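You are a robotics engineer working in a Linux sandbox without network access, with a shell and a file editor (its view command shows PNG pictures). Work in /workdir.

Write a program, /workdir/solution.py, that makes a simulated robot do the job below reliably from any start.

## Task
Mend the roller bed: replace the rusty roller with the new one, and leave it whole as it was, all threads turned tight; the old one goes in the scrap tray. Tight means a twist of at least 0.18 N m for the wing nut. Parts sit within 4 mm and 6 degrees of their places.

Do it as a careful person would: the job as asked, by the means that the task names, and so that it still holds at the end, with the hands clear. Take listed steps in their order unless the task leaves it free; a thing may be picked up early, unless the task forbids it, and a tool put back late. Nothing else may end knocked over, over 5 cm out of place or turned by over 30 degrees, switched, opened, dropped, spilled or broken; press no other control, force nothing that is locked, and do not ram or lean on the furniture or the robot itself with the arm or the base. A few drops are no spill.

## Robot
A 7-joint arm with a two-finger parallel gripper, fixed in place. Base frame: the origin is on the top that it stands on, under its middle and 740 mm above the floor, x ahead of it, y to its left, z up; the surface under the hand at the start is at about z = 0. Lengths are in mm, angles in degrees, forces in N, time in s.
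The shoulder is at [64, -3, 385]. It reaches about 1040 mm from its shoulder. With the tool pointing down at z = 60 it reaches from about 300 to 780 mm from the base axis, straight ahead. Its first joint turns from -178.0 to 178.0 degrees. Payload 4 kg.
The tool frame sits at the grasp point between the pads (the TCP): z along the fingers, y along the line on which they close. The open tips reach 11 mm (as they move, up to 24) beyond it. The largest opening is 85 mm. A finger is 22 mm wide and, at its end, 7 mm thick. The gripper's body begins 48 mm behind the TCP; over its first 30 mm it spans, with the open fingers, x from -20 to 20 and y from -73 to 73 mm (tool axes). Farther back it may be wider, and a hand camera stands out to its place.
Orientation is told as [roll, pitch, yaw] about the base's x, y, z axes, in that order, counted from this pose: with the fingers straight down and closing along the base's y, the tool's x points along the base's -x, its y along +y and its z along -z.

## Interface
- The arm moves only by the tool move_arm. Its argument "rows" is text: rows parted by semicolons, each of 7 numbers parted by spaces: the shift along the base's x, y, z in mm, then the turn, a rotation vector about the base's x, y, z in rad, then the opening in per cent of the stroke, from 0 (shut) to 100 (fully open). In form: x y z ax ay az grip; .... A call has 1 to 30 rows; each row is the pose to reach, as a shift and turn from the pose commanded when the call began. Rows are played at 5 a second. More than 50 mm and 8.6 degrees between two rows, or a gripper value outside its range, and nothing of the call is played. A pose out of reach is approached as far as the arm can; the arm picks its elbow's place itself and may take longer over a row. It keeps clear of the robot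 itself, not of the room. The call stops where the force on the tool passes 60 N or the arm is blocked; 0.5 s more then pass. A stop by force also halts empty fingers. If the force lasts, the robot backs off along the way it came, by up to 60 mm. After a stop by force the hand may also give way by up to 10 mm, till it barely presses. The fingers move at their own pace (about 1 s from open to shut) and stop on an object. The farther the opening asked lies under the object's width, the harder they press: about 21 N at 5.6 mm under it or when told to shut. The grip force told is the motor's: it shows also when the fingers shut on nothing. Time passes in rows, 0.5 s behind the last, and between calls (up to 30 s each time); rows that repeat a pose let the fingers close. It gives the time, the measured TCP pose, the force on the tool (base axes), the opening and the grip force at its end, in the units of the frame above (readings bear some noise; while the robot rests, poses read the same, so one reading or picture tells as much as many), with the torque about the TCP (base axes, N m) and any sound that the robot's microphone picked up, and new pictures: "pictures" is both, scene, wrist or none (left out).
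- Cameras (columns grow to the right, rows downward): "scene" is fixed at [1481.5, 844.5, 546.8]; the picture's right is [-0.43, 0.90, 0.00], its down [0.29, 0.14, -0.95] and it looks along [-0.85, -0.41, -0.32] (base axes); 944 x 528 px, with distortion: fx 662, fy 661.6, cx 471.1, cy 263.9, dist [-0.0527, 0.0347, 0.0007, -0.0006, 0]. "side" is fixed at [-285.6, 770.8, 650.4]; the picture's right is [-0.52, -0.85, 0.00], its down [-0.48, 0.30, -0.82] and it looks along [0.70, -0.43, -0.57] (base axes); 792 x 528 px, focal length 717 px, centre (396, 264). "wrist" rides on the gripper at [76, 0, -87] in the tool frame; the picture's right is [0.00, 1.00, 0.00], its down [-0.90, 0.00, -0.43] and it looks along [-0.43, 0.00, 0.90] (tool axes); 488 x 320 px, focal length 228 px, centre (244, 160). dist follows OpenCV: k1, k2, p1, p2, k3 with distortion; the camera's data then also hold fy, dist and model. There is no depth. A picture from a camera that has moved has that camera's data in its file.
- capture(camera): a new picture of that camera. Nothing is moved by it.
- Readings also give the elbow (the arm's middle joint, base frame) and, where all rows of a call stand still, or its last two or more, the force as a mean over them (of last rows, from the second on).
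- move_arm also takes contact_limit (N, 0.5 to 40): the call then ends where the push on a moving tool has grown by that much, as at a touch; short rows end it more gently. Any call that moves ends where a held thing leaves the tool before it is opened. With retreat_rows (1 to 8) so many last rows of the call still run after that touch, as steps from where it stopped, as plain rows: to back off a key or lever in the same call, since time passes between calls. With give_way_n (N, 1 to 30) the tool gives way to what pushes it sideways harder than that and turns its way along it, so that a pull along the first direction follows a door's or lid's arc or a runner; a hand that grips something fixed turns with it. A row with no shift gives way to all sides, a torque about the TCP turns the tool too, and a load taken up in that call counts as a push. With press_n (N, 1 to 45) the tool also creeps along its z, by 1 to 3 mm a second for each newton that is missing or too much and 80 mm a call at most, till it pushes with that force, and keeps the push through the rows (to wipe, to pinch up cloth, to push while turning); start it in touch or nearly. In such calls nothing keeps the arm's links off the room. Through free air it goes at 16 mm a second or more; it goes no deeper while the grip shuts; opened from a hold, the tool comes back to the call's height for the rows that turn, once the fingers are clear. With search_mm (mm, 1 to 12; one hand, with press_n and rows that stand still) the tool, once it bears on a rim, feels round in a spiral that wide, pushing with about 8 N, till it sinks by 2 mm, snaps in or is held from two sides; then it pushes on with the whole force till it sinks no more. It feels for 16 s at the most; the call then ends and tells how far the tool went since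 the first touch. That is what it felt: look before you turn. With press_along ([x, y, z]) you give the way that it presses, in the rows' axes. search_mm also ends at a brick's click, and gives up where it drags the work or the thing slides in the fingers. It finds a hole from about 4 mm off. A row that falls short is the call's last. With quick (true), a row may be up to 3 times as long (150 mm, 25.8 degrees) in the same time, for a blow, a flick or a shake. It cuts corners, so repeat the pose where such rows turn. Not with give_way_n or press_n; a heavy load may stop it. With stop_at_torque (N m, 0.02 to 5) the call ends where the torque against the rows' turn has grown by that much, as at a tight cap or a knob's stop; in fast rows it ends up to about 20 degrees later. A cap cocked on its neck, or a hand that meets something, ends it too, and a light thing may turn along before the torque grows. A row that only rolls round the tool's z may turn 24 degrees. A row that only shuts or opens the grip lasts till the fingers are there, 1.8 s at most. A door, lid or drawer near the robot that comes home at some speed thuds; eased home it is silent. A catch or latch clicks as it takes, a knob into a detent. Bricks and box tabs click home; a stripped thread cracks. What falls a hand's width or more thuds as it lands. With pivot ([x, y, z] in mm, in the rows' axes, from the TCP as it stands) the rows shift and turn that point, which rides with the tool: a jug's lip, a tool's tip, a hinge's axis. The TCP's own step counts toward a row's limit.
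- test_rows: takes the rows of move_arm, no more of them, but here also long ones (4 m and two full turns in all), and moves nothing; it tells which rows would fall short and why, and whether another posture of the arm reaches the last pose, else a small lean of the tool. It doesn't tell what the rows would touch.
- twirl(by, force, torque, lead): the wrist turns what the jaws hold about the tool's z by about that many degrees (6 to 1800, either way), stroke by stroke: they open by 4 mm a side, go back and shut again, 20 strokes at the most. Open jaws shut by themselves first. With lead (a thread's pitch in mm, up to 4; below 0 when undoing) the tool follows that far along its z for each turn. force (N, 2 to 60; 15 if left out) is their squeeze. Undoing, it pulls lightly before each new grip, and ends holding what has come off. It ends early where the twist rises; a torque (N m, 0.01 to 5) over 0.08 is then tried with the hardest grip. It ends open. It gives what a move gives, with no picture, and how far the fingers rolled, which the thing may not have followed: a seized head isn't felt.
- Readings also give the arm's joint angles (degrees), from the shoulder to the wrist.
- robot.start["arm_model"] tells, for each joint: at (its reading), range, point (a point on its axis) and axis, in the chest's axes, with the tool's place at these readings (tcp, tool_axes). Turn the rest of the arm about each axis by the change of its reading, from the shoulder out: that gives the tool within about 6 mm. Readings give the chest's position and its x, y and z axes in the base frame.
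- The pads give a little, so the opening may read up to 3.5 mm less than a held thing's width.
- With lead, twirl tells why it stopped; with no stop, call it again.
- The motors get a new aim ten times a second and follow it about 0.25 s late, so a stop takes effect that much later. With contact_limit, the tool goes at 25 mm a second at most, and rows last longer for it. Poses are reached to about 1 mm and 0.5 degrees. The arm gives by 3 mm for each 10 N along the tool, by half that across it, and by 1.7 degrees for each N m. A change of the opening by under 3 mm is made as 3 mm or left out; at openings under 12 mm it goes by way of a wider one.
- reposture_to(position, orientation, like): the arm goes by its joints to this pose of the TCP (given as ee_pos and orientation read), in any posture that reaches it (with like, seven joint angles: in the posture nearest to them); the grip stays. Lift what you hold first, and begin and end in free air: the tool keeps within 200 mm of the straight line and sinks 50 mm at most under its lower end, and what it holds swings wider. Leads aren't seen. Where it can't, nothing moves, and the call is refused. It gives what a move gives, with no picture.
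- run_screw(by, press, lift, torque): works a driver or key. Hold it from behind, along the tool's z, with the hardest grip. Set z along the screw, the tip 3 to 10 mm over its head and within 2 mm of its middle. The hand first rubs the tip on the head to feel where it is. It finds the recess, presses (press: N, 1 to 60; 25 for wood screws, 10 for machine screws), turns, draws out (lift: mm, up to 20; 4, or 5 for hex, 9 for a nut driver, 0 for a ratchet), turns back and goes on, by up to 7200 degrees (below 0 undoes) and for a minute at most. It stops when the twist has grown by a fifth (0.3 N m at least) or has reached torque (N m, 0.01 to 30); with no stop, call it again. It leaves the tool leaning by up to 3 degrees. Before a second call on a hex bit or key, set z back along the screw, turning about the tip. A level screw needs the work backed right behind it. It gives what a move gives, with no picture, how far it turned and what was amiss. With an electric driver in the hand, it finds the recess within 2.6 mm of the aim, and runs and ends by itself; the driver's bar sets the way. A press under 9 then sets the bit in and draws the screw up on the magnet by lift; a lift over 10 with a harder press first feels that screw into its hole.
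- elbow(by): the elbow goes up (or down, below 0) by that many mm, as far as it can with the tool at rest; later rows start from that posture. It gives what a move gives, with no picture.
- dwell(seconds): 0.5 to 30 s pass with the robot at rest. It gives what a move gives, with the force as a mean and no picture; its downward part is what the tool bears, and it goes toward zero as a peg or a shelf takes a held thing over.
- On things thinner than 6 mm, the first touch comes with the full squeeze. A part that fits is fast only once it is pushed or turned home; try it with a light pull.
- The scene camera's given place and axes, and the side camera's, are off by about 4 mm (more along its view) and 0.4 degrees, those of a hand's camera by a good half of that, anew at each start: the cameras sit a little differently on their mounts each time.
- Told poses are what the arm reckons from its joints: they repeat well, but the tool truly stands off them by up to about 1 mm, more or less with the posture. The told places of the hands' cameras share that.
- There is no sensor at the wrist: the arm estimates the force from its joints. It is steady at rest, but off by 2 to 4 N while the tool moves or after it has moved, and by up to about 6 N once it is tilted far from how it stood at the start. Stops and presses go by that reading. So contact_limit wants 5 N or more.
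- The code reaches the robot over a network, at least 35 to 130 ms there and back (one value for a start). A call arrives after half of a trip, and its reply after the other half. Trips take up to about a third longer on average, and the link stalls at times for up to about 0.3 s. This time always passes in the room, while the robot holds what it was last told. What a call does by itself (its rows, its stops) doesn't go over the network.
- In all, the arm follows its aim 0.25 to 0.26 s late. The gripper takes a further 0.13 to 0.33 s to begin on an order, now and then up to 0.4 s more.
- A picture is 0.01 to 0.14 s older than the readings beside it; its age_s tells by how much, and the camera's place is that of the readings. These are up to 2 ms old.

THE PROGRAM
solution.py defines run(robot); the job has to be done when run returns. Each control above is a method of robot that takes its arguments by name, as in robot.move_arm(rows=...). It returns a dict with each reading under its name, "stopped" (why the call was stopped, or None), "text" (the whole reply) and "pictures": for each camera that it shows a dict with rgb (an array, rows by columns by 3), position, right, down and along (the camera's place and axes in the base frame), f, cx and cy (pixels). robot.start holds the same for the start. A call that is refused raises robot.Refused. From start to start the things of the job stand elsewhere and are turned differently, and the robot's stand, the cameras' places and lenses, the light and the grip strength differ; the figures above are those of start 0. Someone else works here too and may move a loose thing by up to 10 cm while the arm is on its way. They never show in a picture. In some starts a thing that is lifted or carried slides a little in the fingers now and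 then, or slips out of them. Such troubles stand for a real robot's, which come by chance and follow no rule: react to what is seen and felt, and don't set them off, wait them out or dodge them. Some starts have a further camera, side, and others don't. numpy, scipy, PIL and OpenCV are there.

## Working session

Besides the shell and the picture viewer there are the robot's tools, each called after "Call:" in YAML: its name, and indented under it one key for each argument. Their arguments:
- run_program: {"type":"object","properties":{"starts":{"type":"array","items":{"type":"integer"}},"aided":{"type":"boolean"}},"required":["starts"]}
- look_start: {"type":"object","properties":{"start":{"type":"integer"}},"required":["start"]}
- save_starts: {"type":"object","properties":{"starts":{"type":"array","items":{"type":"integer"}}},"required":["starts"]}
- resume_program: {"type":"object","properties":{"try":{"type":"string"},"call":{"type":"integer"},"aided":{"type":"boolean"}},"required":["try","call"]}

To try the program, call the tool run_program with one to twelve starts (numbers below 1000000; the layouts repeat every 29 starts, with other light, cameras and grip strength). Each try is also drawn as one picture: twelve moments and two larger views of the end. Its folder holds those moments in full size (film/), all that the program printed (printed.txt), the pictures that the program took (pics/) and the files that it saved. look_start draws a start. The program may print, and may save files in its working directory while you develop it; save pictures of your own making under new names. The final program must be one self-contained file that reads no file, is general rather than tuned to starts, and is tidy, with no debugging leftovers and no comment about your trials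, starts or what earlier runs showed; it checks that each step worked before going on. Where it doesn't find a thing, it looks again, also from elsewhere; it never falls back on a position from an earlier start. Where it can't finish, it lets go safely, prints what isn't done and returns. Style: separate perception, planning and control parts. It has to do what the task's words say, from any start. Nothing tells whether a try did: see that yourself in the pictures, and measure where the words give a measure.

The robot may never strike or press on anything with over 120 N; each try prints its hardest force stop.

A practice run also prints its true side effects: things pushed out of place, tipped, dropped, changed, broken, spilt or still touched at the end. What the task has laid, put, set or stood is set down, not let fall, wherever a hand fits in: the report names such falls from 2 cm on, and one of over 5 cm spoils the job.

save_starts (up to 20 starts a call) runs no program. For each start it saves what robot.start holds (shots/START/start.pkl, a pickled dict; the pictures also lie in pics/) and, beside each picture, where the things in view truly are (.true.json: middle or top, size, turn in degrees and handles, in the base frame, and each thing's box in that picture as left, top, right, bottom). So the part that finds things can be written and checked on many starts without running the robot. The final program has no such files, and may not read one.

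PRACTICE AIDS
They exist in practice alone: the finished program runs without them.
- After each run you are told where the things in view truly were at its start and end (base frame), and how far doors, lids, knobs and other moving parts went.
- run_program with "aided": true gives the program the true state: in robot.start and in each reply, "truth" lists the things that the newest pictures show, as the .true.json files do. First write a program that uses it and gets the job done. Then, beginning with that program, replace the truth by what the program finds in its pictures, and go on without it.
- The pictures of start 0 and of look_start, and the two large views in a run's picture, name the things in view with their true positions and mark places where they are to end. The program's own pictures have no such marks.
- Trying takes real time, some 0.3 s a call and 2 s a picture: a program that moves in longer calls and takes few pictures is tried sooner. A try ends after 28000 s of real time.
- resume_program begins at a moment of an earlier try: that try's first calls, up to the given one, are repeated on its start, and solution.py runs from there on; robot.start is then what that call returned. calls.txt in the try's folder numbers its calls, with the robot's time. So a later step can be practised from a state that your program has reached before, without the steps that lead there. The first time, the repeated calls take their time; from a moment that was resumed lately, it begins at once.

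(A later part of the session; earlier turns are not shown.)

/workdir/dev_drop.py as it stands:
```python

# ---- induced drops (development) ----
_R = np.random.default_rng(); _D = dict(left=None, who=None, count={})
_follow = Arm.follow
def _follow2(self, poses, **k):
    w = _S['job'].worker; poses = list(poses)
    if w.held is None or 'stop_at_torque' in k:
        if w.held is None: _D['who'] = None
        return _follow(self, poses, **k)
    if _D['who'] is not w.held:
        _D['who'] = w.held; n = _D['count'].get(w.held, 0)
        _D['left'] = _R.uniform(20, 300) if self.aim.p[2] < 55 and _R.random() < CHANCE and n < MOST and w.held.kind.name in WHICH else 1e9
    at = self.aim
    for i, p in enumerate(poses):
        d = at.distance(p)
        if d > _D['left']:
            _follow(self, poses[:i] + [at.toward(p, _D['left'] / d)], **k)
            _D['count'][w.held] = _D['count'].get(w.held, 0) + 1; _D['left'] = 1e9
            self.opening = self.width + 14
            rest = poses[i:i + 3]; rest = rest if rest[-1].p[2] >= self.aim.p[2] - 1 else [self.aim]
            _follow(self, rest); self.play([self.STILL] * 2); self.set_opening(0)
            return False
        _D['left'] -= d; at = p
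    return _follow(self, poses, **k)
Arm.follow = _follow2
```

```bash
cd /workdir && ls && cat build.sh && cat drop.sh && wc -l src/*.py
```

```text
base.py
build.sh
dev.py
dev_break.py
dev_data.py
dev_drop.py
dev_survey.py
dev_topple.py
dev_toss.py
drop.sh
e1.py
ed.py
lib.py
logs.py
mont.py
pics
runs
shots
solution.py
src
src_v1
src_v2
src_v3
start0
t1.py
t10.py
t11.py
t12.py
t13.py
t14.py
t15.py
t16.py
t17.py
t18.py
t19.py
t2.py
t20.py
t21.py
t22.py
t23.py
t24.py
t25.py
t26.py
t27.py
t28.py
t29.py
t3.py
t30.py
t31.py
t32.py
t33.py
t34.py
t35.py
t36.py
t37.py
t38.py
t39.py
t4.py
t40.py
t5.py
t6.py
t7.py
t8.py
t9.py
topple.sh
toss.sh
unused.py
util.py
v
worlds.py
wp.py
#!/bin/bash
cd /workdir; if [ "$1" = dev ]; then cat src/*.py dev.py > solution.py; else cat src/*.py > solution.py; fi
python3 -m pyflakes solution.py 2>/dev/null; python3 -c "import ast;ast.parse(open('solution.py').read())"; wc -l solution.py
#!/bin/bash
# usage: drop.sh chance most which
./build.sh dev >/dev/null; echo "CHANCE, MOST, WHICH = $1, $2, '$3'" >> solution.py; cat dev_drop.py >> solution.py
   191 src/00_head.py
   280 src/05_shapes.py
   114 src/10_view.py
   104 src/11_fit.py
   212 src/12_find.py
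   563 src/20_plan.py
   136 src/30_control.py
   302 src/40_hand.py
   159 src/45_nuts.py
   242 src/50_job.py
  2303 total
```

```bash
cd /workdir && cat src/00_head.py src/05_shapes.py src/10_view.py
```

```text
"""Mend the roller bed: swap the rusty roller for the new one and rebuild the bed.

Perception finds the things in the pictures, planning chooses grips, parking places
and paths, control moves the arm, and the job strings the steps together.
Lengths are in mm, angles in degrees, and everything is in the robot's base frame
unless it is said to be in a thing's own frame.
"""
import copy
import functools
import heapq
import itertools
from dataclasses import dataclass

import cv2
import numpy as np
from scipy import ndimage
from scipy.spatial.transform import Rotation


class Trouble(Exception):
    """A step cannot be done."""


class Setback(Trouble):
    """A step went wrong, but may be tried again."""


class Blocked(Setback):
    """The hand does not get where it should."""


class Lost(Setback):
    """A thing is not where it should be, on the bench or in the hand."""

    def __init__(self, thing):
        super().__init__(f"the {thing.kind.name} is not where it should be")
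        thing.lost = True


# ======================================================================================
# Geometry
# ======================================================================================

def turn(axis, degrees):
    """Rotation matrix about the axis 'x', 'y' or 'z'."""
    return Rotation.from_euler(axis, degrees, degrees=True).as_matrix()


def wrap(degrees, period=360.0):
    return (degrees + period / 2) % period - period / 2


def unit(vector):
    return vector / np.linalg.norm(vector, axis=-1, keepdims=True)


def grid(xs, ys, zs):
    """All combinations of the given coordinates, as rows."""
    return np.stack(np.meshgrid(xs, ys, zs, indexing="ij"), -1).reshape(-1, 3).astype(float)


def disc(centre, radius, step):
    """Grid points on the bench around a centre."""
    offsets = np.arange(-radius, radius + 1, step)
    points = grid(offsets, offsets, [0])
    return points[np.linalg.norm(points, axis=1) <= radius] + (centre[0], centre[1], 0)


def with_yaws(centres, yaws):
    """Level poses, as rows of x, y and yaw."""
    return np.column_stack([np.repeat(centres[:, :2], len(yaws), 0), np.tile(yaws, len(centres))])


def placed(poses, points):
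    """Points of a thing's frame for each of many level poses."""
    c, s = np.cos(np.radians(poses[:, 2:])), np.sin(np.radians(poses[:, 2:]))
    x, y, z = points.T
    return np.stack([poses[:, :1] + c * x - s * y, poses[:, 1:2] + s * x + c * y, z + 0 * c], -1)


class Pose:
    """A frame: its origin p and its axes, the columns of R."""

    def __init__(self, p=(0, 0, 0), R=None):
        self.p = np.array(p, float)
        self.R = np.eye(3) if R is None else np.array(R, float)

    @staticmethod
    def flat(x, y, yaw, z=0.0):
        return Pose((x, y, z), turn("z", yaw))

    @property
    def yaw(self):
        return float(np.degrees(np.arctan2(self.R[1, 0], self.R[0, 0])))

    @property
    def tilt(self):
        return float(np.degrees(np.arccos(np.clip(self.R[2, 2], -1, 1))))

    def __call__(self, points):
        return np.asarray(points, float) @ self.R.T + self.p

    def __matmul__(self, other):
        return Pose(self(other.p), self.R @ other.R)

    def inverse(self):
        return Pose(-self.R.T @ self.p, self.R.T)

    def local(self, points):
        return (np.asarray(points, float) - self.p) @ self.R

    def shifted(self, shift):
        return Pose(self.p + shift, self.R)

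    def raised(self, height):
        return self.shifted((0, 0, height))

    def at_height(self, z):
        return self.raised(z - self.p[2])

    def backed(self, distance):
        """This frame moved back along its own z."""
        return self.shifted(-distance * self.R[:, 2])

    def turned(self, axis, degrees):
        """This frame turned about one of its own axes."""
        return Pose(self.p, self.R @ turn(axis, degrees))

    def swung(self, point, spin):
        """This frame turned about a point by a rotation matrix."""
        return Pose(point + spin @ (self.p - point), spin @ self.R)

    def nudged(self, change):
        """This frame moved in its own axes by three shifts and three turns."""
        return self @ Pose(change[:3], Rotation.from_rotvec(np.radians(change[3:])).as_matrix())

    def toward(self, other, share):
        spin = Rotation.from_matrix(self.R.T @ other.R).as_rotvec()
        return Pose(self.p + share * (other.p - self.p), self.R @ Rotation.from_rotvec(share * spin).as_matrix())

    def distance(self, other):
        return float(np.linalg.norm(other.p - self.p))

    def angle(self, other):
        return float(np.degrees(Rotation.from_matrix(other.R @ self.R.T).magnitude()))

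    def near(self, other, distance, angle):
        return self.distance(other) < distance and self.angle(other) < angle


class Box:
    """A box between two corners of a frame."""

    def __init__(self, low, high, frame=Pose()):
        self.low, self.high, self.frame = np.minimum(low, high) * 1.0, np.maximum(low, high) * 1.0, frame

    @staticmethod
    def standing(length, width, top, x=0.0, y=0.0, foot=0.0):
        return Box((x - length / 2, y - width / 2, foot), (x + length / 2, y + width / 2, top))

    def points(self, count=2):
        """A lattice through the box; by default its corners."""
        return self.frame(grid(*np.linspace(self.low, self.high, count).T))


def moved(boxes, pose):
    return [Box(box.low, box.high, pose @ box.frame) for box in boxes]


class Solids:
    """Boxes, stacked for quick tests."""

    def __init__(self, boxes):
        self.centres = np.array([box.frame((box.low + box.high) / 2) for box in boxes])
        self.axes = np.array([box.frame.R for box in boxes])
        self.halves = np.array([(box.high - box.low) / 2 for box in boxes])

    def hold(self, points):
        """Which of the points lie within these boxes."""
        local = np.einsum("pfi,fia->pfa", points[:, None] - self.centres, self.axes)
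        return (np.abs(local) < self.halves).all(-1).any(-1)

    def gap(self, pose, fixed):
        """The least gap between these boxes, riding on a pose, and fixed ones; below 0 if they meet."""
        axes = pose.R @ self.axes
        apart = fixed.centres - pose(self.centres)[:, None]
        cosines = np.abs(axes.transpose(0, 2, 1)[:, None] @ fixed.axes)
        own = np.abs(apart @ axes) - self.halves[:, None] - np.einsum("mfab,fb->mfa", cosines, fixed.halves)
        other = (np.abs(np.einsum("mfi,fib->mfb", apart, fixed.axes)) - fixed.halves
                 - np.einsum("mfab,ma->mfb", cosines, self.halves))
        return float(np.maximum(own.max(-1), other.max(-1)).min())


# ======================================================================================
# The shapes of the things. The bed's frame has x along the guides, its origin on the
# bench. A part's frame has x along it; its origin is under its middle, a roller's in it.
# ======================================================================================

RAIL_Y, RAIL_TOP, PIN_X, PIN_TOP = 95.0, 54.0, 132.5, 70.0
GUIDE_SIZE, BRIDGE_SIZE = (300.0, 24.0, 28.0), (216.0, 32.0, 30.0)
PIN_HOLE_RADIUS, STUD_HOLE_RADIUS = 4.5, 5.15
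GUIDE_TOP = RAIL_TOP + GUIDE_SIZE[2]
BRIDGE_TOP = GUIDE_TOP + BRIDGE_SIZE[2]
STUD_TOP, THREAD_TOP, PITCH = 127.0, 119.7, 1.25
SLOTS_X, SLOT_Z = (-96.0, -32.0, 32.0, 96.0), 47.0
ROLLER_RADIUS, ROLLER_BODY, ROLLER_LENGTH = 19.0, 156.0, 200.0
NUT_SIZE, HUB_TOP, WING_HALF, WING_TIP_Z = (40.0, 17.0, 21.7), 10.8, 1.9, 14.7
FOOT_RADIUS, HUB_RADIUS, BORE_RADIUS = 8.3, 6.8, 3.5
REST_SIZE = (130.0, 70.0, 8.0)
TRAY_SIZE, TRAY_FLOOR = (260.0, 130.0, 40.0), 4.0
LEAFLET_WIDTH, LEAFLET_DEPTH, LEAFLET_SHEET, LEAFLET_LEAN = 420.0, 193.0, 300.0, 27.7

# Seen from the side: the corners (x, z) of the half at x > 0, from the foot up.
GUIDE_PROFILE = [(0, 0), (150, 0), (150, 28), (0, 28)]
BRIDGE_PROFILE = [(0, 18), (82, 18), (82, 0), (108, 0), (108, 30), (0, 30)]
NUT_PROFILE = [(0, 0), (8.3, 0), (8, 2), (17.5, 6), (20, 12), (20, 17.5), (17.5, 21.7), (13.8, 21.7), (6.5, 11), (0, 11)]

FRAME_BOXES = ([Box.standing(GUIDE_SIZE[0], GUIDE_SIZE[1], RAIL_TOP, y=y) for y in (-RAIL_Y, RAIL_Y)]
               + [Box.standing(34, 274, 12, x=x) for x in (-127, 127)]
               + [Box.standing(8, 8, STUD_TOP, y=y) for y in (-RAIL_Y, RAIL_Y)]
               + [Box.standing(8, 8, PIN_TOP, x, y) for x in (-PIN_X, PIN_X) for y in (-RAIL_Y, RAIL_Y)])
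ROLLER_BOXES = [Box.standing(ROLLER_BODY + 4, 2 * ROLLER_RADIUS, ROLLER_RADIUS, foot=-ROLLER_RADIUS),
                Box.standing(ROLLER_LENGTH, 10, 5, foot=-5)]
REST_BOXES = [Box.standing(*REST_SIZE)] + [Box.standing(17, 62, 20, x=x) for x in (-56.5, 56.5)]
TRAY_BOXES = ([Box.standing(TRAY_SIZE[0], 5, TRAY_SIZE[2], y=side * (TRAY_SIZE[1] - 5) / 2) for side in (-1, 1)]
              + [Box.standing(5, TRAY_SIZE[1], TRAY_SIZE[2], x=end * (TRAY_SIZE[0] - 5) / 2) for end in (-1, 1)]
              + [Box.standing(*TRAY_SIZE[:2], TRAY_FLOOR)])
LEAFLET_BOXES = [Box((-LEAFLET_WIDTH / 2, 0, 0), (LEAFLET_WIDTH / 2, 6, LEAFLET_SHEET), Pose(R=turn("x", -LEAFLET_LEAN))),
                 Box.standing(LEAFLET_WIDTH, LEAFLET_DEPTH - 100, 190, y=LEAFLET_DEPTH / 2 + 50)]
STAND_BOXES = [Box.standing(240, 436, 97, foot=55), Box.standing(230, 230, 55),
               Box.standing(70, 70, 900, y=150), Box.standing(110, 110, 420, x=60)]


def tip_reach(opening):
    """How far the finger tips stand beyond the TCP."""
    return float(np.interp(opening, (0, 24, 38, 50, 68, 85), (24, 24, 22.5, 20.5, 16.5, 11)))


def finger_boxes(opening):
    """The fingers and their links, in the tool's frame."""
    half, tip = opening / 2, tip_reach(opening)
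    boxes = [Box((-20, -58 - half / 3, -95), (20, 58 + half / 3, tip - 75))]
    for side in (-1, 1):
        boxes += [Box((-11, side * half, tip - 14), (11, side * (half + 7.5), tip)),
                  Box((-11, side * half, tip - 38), (11, side * (half + 13), tip - 14)),
                  Box((-18, side * (half + 1), tip - 46), (18, side * (half + 22), tip - 38)),
                  Box((-18, side * (half + 1), tip - 75), (18, side * (half + 32), tip - 46))]
    return boxes


def hand_boxes(opening):
    """The fingers, the gripper's body with what is mounted on it, and the wrist."""
    return finger_boxes(opening) + [Box((-20, -30, -76), (20, 30, -48)),
                                    Box((-62, -40, -150), (40, 40, -76)), Box((35, -16, -125), (100, 16, -80)),
                                    Box((0, -48, -170), (88, 48, -135)), Box((-55, -55, -365), (55, 55, -140))]


class Edges:
    """Points on the border of a patch that is bright in a tone, with the border's run and outward way."""

    def __init__(self, tone, points, runs, outs):
        self.tone, self.points = tone, np.asarray(points, float)
        self.runs = np.broadcast_to(runs, self.points.shape).astype(float)
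        self.outs = np.broadcast_to(outs, self.points.shape).astype(float)

    def only(self, keep):
        return Edges(self.tone, self.points[keep], self.runs[keep], self.outs[keep])

    def moved(self, pose):
        return Edges(self.tone, pose(self.points), self.runs @ pose.R.T, self.outs @ pose.R.T)

    def facing_away(self, eye):
        """The part whose side face is hidden from the eye, so that the border is a clean one."""
        return self.only(np.sum(unit(eye - self.points) * self.outs, 1) < 0.03)


def rectangle(tone, length, width, z, corner=3.0):
    """The sides and the ends of a level rectangle."""
    sides = grid(np.linspace(-1, 1, int(length / 4)) * (length / 2 - corner), [-width / 2, width / 2], [z])
    ends = grid([-length / 2, length / 2], np.linspace(-1, 1, int(width / 2.5)) * (width / 2 - corner), [z])
    return [Edges(tone, sides, (1, 0, 0), np.sign(sides) * (0, 1, 0)), Edges(tone, ends, (0, 1, 0), np.sign(ends) * (1, 0, 0))]


def circle(tone, centre, radius, hollow=False, count=16):
    angles = np.arange(count) * 2 * np.pi / count
    rays = np.column_stack([np.cos(angles), np.sin(angles), 0 * angles])
    return Edges(tone, centre + radius * rays, np.cross((0, 0, 1), rays), -rays if hollow else rays)


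def bar_outline(tone, size, holes, eye):
    return ([edges.facing_away(eye) for edges in rectangle(tone, *size)]
            + [circle(tone, (x, 0, size[2]), radius, hollow=True) for x, radius in holes])


def guide_outline(eye):
    return bar_outline("white", GUIDE_SIZE, [(-PIN_X, PIN_HOLE_RADIUS), (0, STUD_HOLE_RADIUS), (PIN_X, PIN_HOLE_RADIUS)], eye)


def bridge_outline(eye):
    return bar_outline("yellow", BRIDGE_SIZE, [(-RAIL_Y, STUD_HOLE_RADIUS), (RAIL_Y, STUD_HOLE_RADIUS)], eye)


def bed_outline(eye):
    """The edges of the whole bed that its nuts and bridge leave free."""
    seat = Pose.flat(0, 0, 90, GUIDE_TOP)
    outline = [edges.moved(seat) for edges in bar_outline("yellow", BRIDGE_SIZE, (), seat.local(eye))]
    for y in (-RAIL_Y, RAIL_Y):
        seat = Pose((0, y, RAIL_TOP))
        outline += [edges.only(np.abs(edges.points[:, 0]) > 35).moved(seat) for edges in guide_outline(seat.local(eye))]
    return outline


def roller_outline(tone, eye):
    """The two sides of a roller and the near halves of its end rims."""
    def rays(angles):
        return np.column_stack([0 * angles, np.sin(angles), np.cos(angles)])

    toward, graze = np.arctan2(eye[1], eye[2]), np.arccos(min(1.0, ROLLER_RADIUS / np.hypot(eye[1], eye[2])))
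    sides = np.repeat(rays(toward + np.array([-graze, graze])), 24, 0)
    along = np.tile(grid(np.linspace(-1, 1, 24) * (ROLLER_BODY / 2 - 4), [0], [0]), (2, 1))
    arc = rays(toward + np.linspace(-0.7, 0.7, 12) * graze)
    return ([Edges(tone, along + ROLLER_RADIUS * sides, (1, 0, 0), sides)]
            + [Edges(tone, ROLLER_RADIUS * arc + (end * ROLLER_BODY / 2, 0, 0), np.cross((1, 0, 0), arc), (end, 0, 0))
               for end in (-1, 1)])


def nut_outline(eye):
    """The ring on top of the hub and the tips of the wings."""
    ring = circle("steel", (0, 0, HUB_TOP), HUB_RADIUS, count=24)
    tips = grid([-17, -16, -15, -14, 14, 15, 16, 17], [-WING_HALF, WING_HALF], [NUT_SIZE[2]])
    return [ring.only(np.abs(ring.points[:, 1]) > 2.5), circle("steel", (0, 0, HUB_TOP), BORE_RADIUS, hollow=True),
            Edges("steel", tips, (1, 0, 0), np.sign(tips) * (0, 1, 0))]


def upturned_nut_outline(eye):
    """The ring of the foot and the lower rims of the wings."""
    ring = circle("steel", (0, 0, 0), FOOT_RADIUS, count=24)
    rims = grid([-16, -14.5, -13, -11.5, 11.5, 13, 14.5, 16], [-WING_HALF, WING_HALF], [0])
    rims[:, 2] = np.interp(np.abs(rims[:, 0]), *np.transpose(NUT_PROFILE[2:4]))
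    return [ring.only(np.abs(ring.points[:, 1]) > 2.5), circle("steel", (0, 0, 0), BORE_RADIUS, hollow=True),
            Edges("steel", rims, (1, 0, 0), np.sign(rims) * (0, 1, 0))]


def side_outline(tone, profile, y, step):
    """The border of a part's side face, which lies at this y: its steep stretches, its upper and its lower ones."""
    rows = []
    for (x0, z0), (x1, z1) in zip(profile, profile[1:]):
        length = np.hypot(x1 - x0, z1 - z0)
        count, dx, dz = int(np.ceil(length / min(step, length / 4 + 1))), (x1 - x0) / length, (z1 - z0) / length
        rows += [[(end * (x0 + dx * s), y, z0 + dz * s), (end * dx, 0, dz), (end * dz, 0, -dx)]
                 for s in (np.arange(count) + 0.5) * length / count for end in (-1, 1)]
    edges = Edges(tone, *np.transpose(rows, (1, 0, 2)))
    steep = np.abs(edges.outs[:, 0]) > 0.7
    return [edges.only(steep)] + [edges.only(~steep & (way * edges.outs[:, 2] > 0)) for way in (1, -1)]


def tray_outline(eye):
    return [edges.only(way * edges.outs.sum(1) > 0).facing_away(eye)
            for edges in rectangle("red", *TRAY_SIZE, corner=15) for way in (-1, 1)]


def rest_outline(eye):
    return rectangle("wood", *REST_SIZE)


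def leaflet_outline(eye):
    """The foot and the lower sides of the sheet. Its frame lies at the middle of its foot, y to its back."""
    slope = turn("x", -LEAFLET_LEAN)[:, 2]
    foot = Edges("white", grid(np.linspace(-0.48, 0.48, 40) * LEAFLET_WIDTH, [0], [2]), (1, 0, 0), (0, -1, 0))
    return [foot] + [Edges("white", np.outer(np.linspace(10, 200, 20), slope) + (side * LEAFLET_WIDTH / 2, 0, 0),
                           slope, (side, 0, 0)) for side in (-1, 1)]


@dataclass(frozen=True, eq=False)
class Kind:
    """What things of one sort share. A part that lies on its side is a sort of its own."""
    name: str
    boxes: list
    outline: object
    grain: float                # the step of a search for it
    width: float = 0.0          # between the pads
    grip: tuple = (0, 0, 0)     # the TCP's usual place in its frame
    shifts: tuple = (0,)        # how far from there it may be taken, along its x
    round: bool = False
    symmetric: bool = True      # the same when turned half round
    upright: object = None      # if it lies on its side: the Kind that it is when it stands,
    standing: Pose = None       # and the frame of that Kind in its own

    @property
    def lying_z(self):
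        """The height of its frame over what it lies on."""
        return ROLLER_RADIUS if self.round else 0.0

    @property
    def reach(self):
        """How far it spreads from its frame."""
        return max(np.linalg.norm(box.points()[:, :2], axis=1).max() for box in self.boxes)

    @property
    def core(self):
        """Points well inside its main body."""
        box = self.boxes[0]
        margin = np.minimum(6, (box.high - box.low) / 2)
        return Box(box.low + margin, box.high - margin, box.frame).points(9)

    @property
    def small(self):
        return self.reach < 40


def toppled_bar(kind, tone, profile, width, grip):
    """A bar that lies on its side. It is taken by the upper rims of its top and its underside."""
    _, thickness, height = kind.boxes[0].high - kind.boxes[0].low
    standing = Pose((0, height / 2, thickness / 2), turn("x", 90))
    border = [edges.moved(standing) for edges in side_outline(tone, profile, thickness / 2, 4)]
    arch = border[2].only(np.abs(border[2].points[:, 1]) < height / 2 - 1)
    return Kind(kind.name, moved(kind.boxes, standing), lambda eye: [edges.facing_away(eye) for edges in border] + [arch],
                kind.grain, width, grip, (0, 15, -15, 30), False, not len(arch.points), kind, standing)


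def toppled_nut(roll, tilt):
    """A nut that rests on its hub and one wing, or on both wings. It is taken by the wing tips, which lie over its frame."""
    axes = turn("z", 90) @ turn("y", roll) @ turn("x", tilt)
    hull = np.concatenate([circle("steel", (0, 0, z), 8).points for z in (0, HUB_TOP)]
                          + [grid([-x, x], [-WING_HALF, WING_HALF], [z]) for x, z in NUT_PROFILE]) @ axes.T
    standing = Pose((-WING_TIP_Z * axes[0, 2], 0, -hull[:, 2].min()), axes)
    border = side_outline("steel", NUT_PROFILE, WING_HALF, 1.5)
    wings = [edges.only(np.abs(edges.points[:, 0]) > FOOT_RADIUS) for edges in border]
    foot_line = border[2].only(border[2].points[:, 2] == 0)

    def outline(eye):
        groups = upturned_nut_outline(eye)
        if tilt < 150:
            groups = wings + (groups[:2] if unit(standing.local(eye))[2] < -0.3 else [foot_line])
        return [edges.moved(standing) for edges in groups]

    return Kind(NUT.name, [Box(hull.min(0) + standing.p, hull.max(0) + standing.p)], outline,
                NUT.grain, 39.4, (0, 0, 23), (0,), False, False, NUT, standing)


NUT = Kind("wing nut", [Box.standing(*NUT_SIZE)], nut_outline, 2.2, 16.7, (0, 0, 26))
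GUIDE = Kind("side guide", [Box.standing(*GUIDE_SIZE)], guide_outline, 7, 24, (0, 0, 30), (0, 25, -25, 50))
BRIDGE = Kind("bridge", [Box.standing(*BRIDGE_SIZE)], bridge_outline, 9, 32, (16, 0, 32), (0, 20, -32, -52))
NEW_ROLLER, RUSTY_ROLLER = (
    Kind(name, ROLLER_BOXES, functools.partial(roller_outline, tone), 11, 38, (4, 0, 10), (0, 12, 24, 36, 48), True)
    for name, tone in (("new roller", "steel"), ("rusty roller", "rust")))
TRAY = Kind("scrap tray", TRAY_BOXES, tray_outline, 20)
REST = Kind("roller rest", REST_BOXES, rest_outline, 8)
LEAFLET = Kind("leaflet", LEAFLET_BOXES, leaflet_outline, 20, symmetric=False)
TOPPLED = {NUT: [toppled_nut(-17, 90), toppled_nut(17, 90), toppled_nut(0, 118), toppled_nut(0, 179)],
           GUIDE: [toppled_bar(GUIDE, "white", GUIDE_PROFILE, 28, (0, 0, 41))],
           BRIDGE: [toppled_bar(BRIDGE, "yellow", BRIDGE_PROFILE, 12, (0, -9, 44))]}


@dataclass(eq=False)
class Thing:
    """One thing of the job: where it is, where it belongs on the bed and where it is to wait."""
    kind: Kind
    pose: Pose
    seat: Pose = None
    parking: Pose = None
    lost: bool = False
    tried: tuple = ()           # the tool's poses in which the fingers have failed to take it

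    @property
    def boxes(self):
        return moved(self.kind.boxes, self.pose)

    @property
    def seated(self):
        return self.pose is self.seat


# ======================================================================================
# Perception: pictures
# ======================================================================================

def ramp(value, low, high):
    return np.clip((value - low) / (high - low), 0.0, 1.0)


def band(value, low, high, soft):
    return ramp(value, low - soft, low) * ramp(value, high + soft, high)


def read(image, pixels):
    """Values of an image at pixels; those of its border outside it."""
    flat = pixels.reshape(-1, 2).astype(np.float32)
    padded = np.pad(flat, ((0, 1024 - len(flat) % 1024), (0, 0))).reshape(-1, 1024, 2)
    values = cv2.remap(image, padded, None, cv2.INTER_LINEAR, borderMode=cv2.BORDER_REPLICATE)
    return values.reshape((-1,) + image.shape[2:])[:len(flat)].reshape(pixels.shape[:-1] + image.shape[2:])


class View:
    """A picture with its camera. `mount` corrects the told place of the camera.

    `cover` holds for each pixel the height up to which known things hide what lies that way.
    """

    TONES = {"white": [(0.1, 0.3, 0.6)], "yellow": [(0.5, 0.5, -1.0)], "steel": [(-0.6, 0.3, 1.0)],
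             "rust": [(2.5, -1.5, -1.0), (0.0, 10.0, -10.0)], "wood": [(1.5, -0.6, -0.9)], "red": [(1.0, -0.7, -0.3)]}
    OPEN, HIDDEN = -50.0, 5000.0

    def __init__(self, picture, mount=np.zeros(6)):
        self.rgb = np.asarray(picture["rgb"], np.float32) / 255
        axes = np.column_stack([picture[k] for k in ("right", "down", "along")])
        self.told = Pose(picture["position"], Rotation.from_matrix(axes).as_matrix())
        self.set_mount(mount)
        self.focal = np.array([picture["f"], picture.get("fy", picture["f"])])
        self.centre = np.array([picture["cx"], picture["cy"]]) - 0.5
        self.dist = np.array(picture["dist"], float)[:5] if "dist" in picture else None
        inside = np.full(np.subtract(self.rgb.shape[:2], 2), self.OPEN, np.float32)
        self.cover = np.pad(inside, 1, constant_values=self.HIDDEN)
        self._tones, self._colours = {}, {}

    def set_mount(self, mount):
        self.mount, self.camera = mount, self.told.nudged(mount)

    def behind(self, boxes, wholly=False):
        """This view with boxes in the way, which hide what is not higher than they are, or else all."""
        view = copy.copy(self)
        view.cover = self.cover.copy()
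        for points in sorted((box.points(5) for box in boxes), key=lambda points: points[:, 2].max()):
            top = self.HIDDEN if wholly else points[:, 2].max() + 3
            points = points[self.camera.local(points)[:, 2] > 10]
            if len(points):
                cv2.fillConvexPoly(view.cover, cv2.convexHull(np.round(self.project(points)).astype(np.int32)), top)
        view.cover = np.maximum(view.cover, self.cover)
        return view

    def project(self, points):
        """Pixels of points; those behind the camera land far outside the picture."""
        q = self.camera.local(points)
        depth = np.where(q[..., 2] > 1, q[..., 2], np.nan)
        x, y = q[..., 0] / depth, q[..., 1] / depth
        if self.dist is not None:
            k1, k2, p1, p2, k3 = self.dist
            r2 = x * x + y * y
            gain = 1 + r2 * (k1 + r2 * (k2 + r2 * k3))
            x, y = (x * gain + 2 * p1 * x * y + p2 * (r2 + 2 * x * x),
                    y * gain + p1 * (r2 + 2 * y * y) + 2 * p2 * x * y)
        pixels = np.stack([x, y], -1) * self.focal + self.centre
        return np.clip(np.nan_to_num(pixels, nan=-1e4), -1e4, 1e4)

    def on_plane(self, pixels, z):
        """Where the rays of pixels meet a level plane."""
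        xy = (np.asarray(pixels, float).reshape(-1, 2) - self.centre) / self.focal
        if self.dist is not None:
            xy = cv2.undistortPoints(xy[:, None], np.eye(3), self.dist)[:, 0]
        rays = np.column_stack([xy, np.ones(len(xy))]) @ self.camera.R.T
        return self.camera.p + rays * (z - self.camera.p[2]) / np.minimum(rays[:, 2:], -1e-3)

    def sample(self, image, points):
        return read(image, self.project(points))

    def sees(self, points):
        return self.sample(self.cover, points) < points[..., 2]

    def tone(self, name):
        """A grey picture in which things of one kind stand out bright: the least of some mixes of red, green and blue."""
        if name not in self._tones:
            self._tones[name] = np.min([self.rgb @ np.float32(weights) for weights in self.TONES[name]], 0)
        return self._tones[name]

    def colour(self, name):
        """How well each pixel has a named colour, from 0 to 1."""
        if not self._colours:
            hue, sat, val = cv2.split(cv2.cvtColor(cv2.GaussianBlur(self.rgb, (0, 0), 0.7), cv2.COLOR_RGB2HSV))
            hue = wrap(hue)
            self._colours.update(yellow=band(hue, 36, 58, 6) * ramp(sat, 0.3, 0.45) * ramp(val, 0.2, 0.35),
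                                 rust=band(hue, 8, 28, 5) * ramp(sat, 0.45, 0.58) * ramp(val, 0.1, 0.18),
                                 white=ramp(sat, 0.25, 0.15) * ramp(val, 0.45, 0.65))
        return self._colours[name].astype(np.float32)


def colour_share(views, name, points):
    """For sets of points (last but one axis), the mean of a colour in the view that shows most of it."""
    return np.max([(view.sample(view.colour(name), points) * view.sees(points)).mean(-1) for view in views], 0)


def blobs(mask, least):
    """Pixel lists (column, row) of the connected patches of a mask, largest first."""
    count, labels, stats, _ = cv2.connectedComponentsWithStats(mask.astype(np.uint8))
    order = sorted(range(1, count), key=lambda i: -stats[i, cv2.CC_STAT_AREA])
    return [np.argwhere(labels == i)[:, ::-1] for i in order if stats[i, cv2.CC_STAT_AREA] >= least]
```

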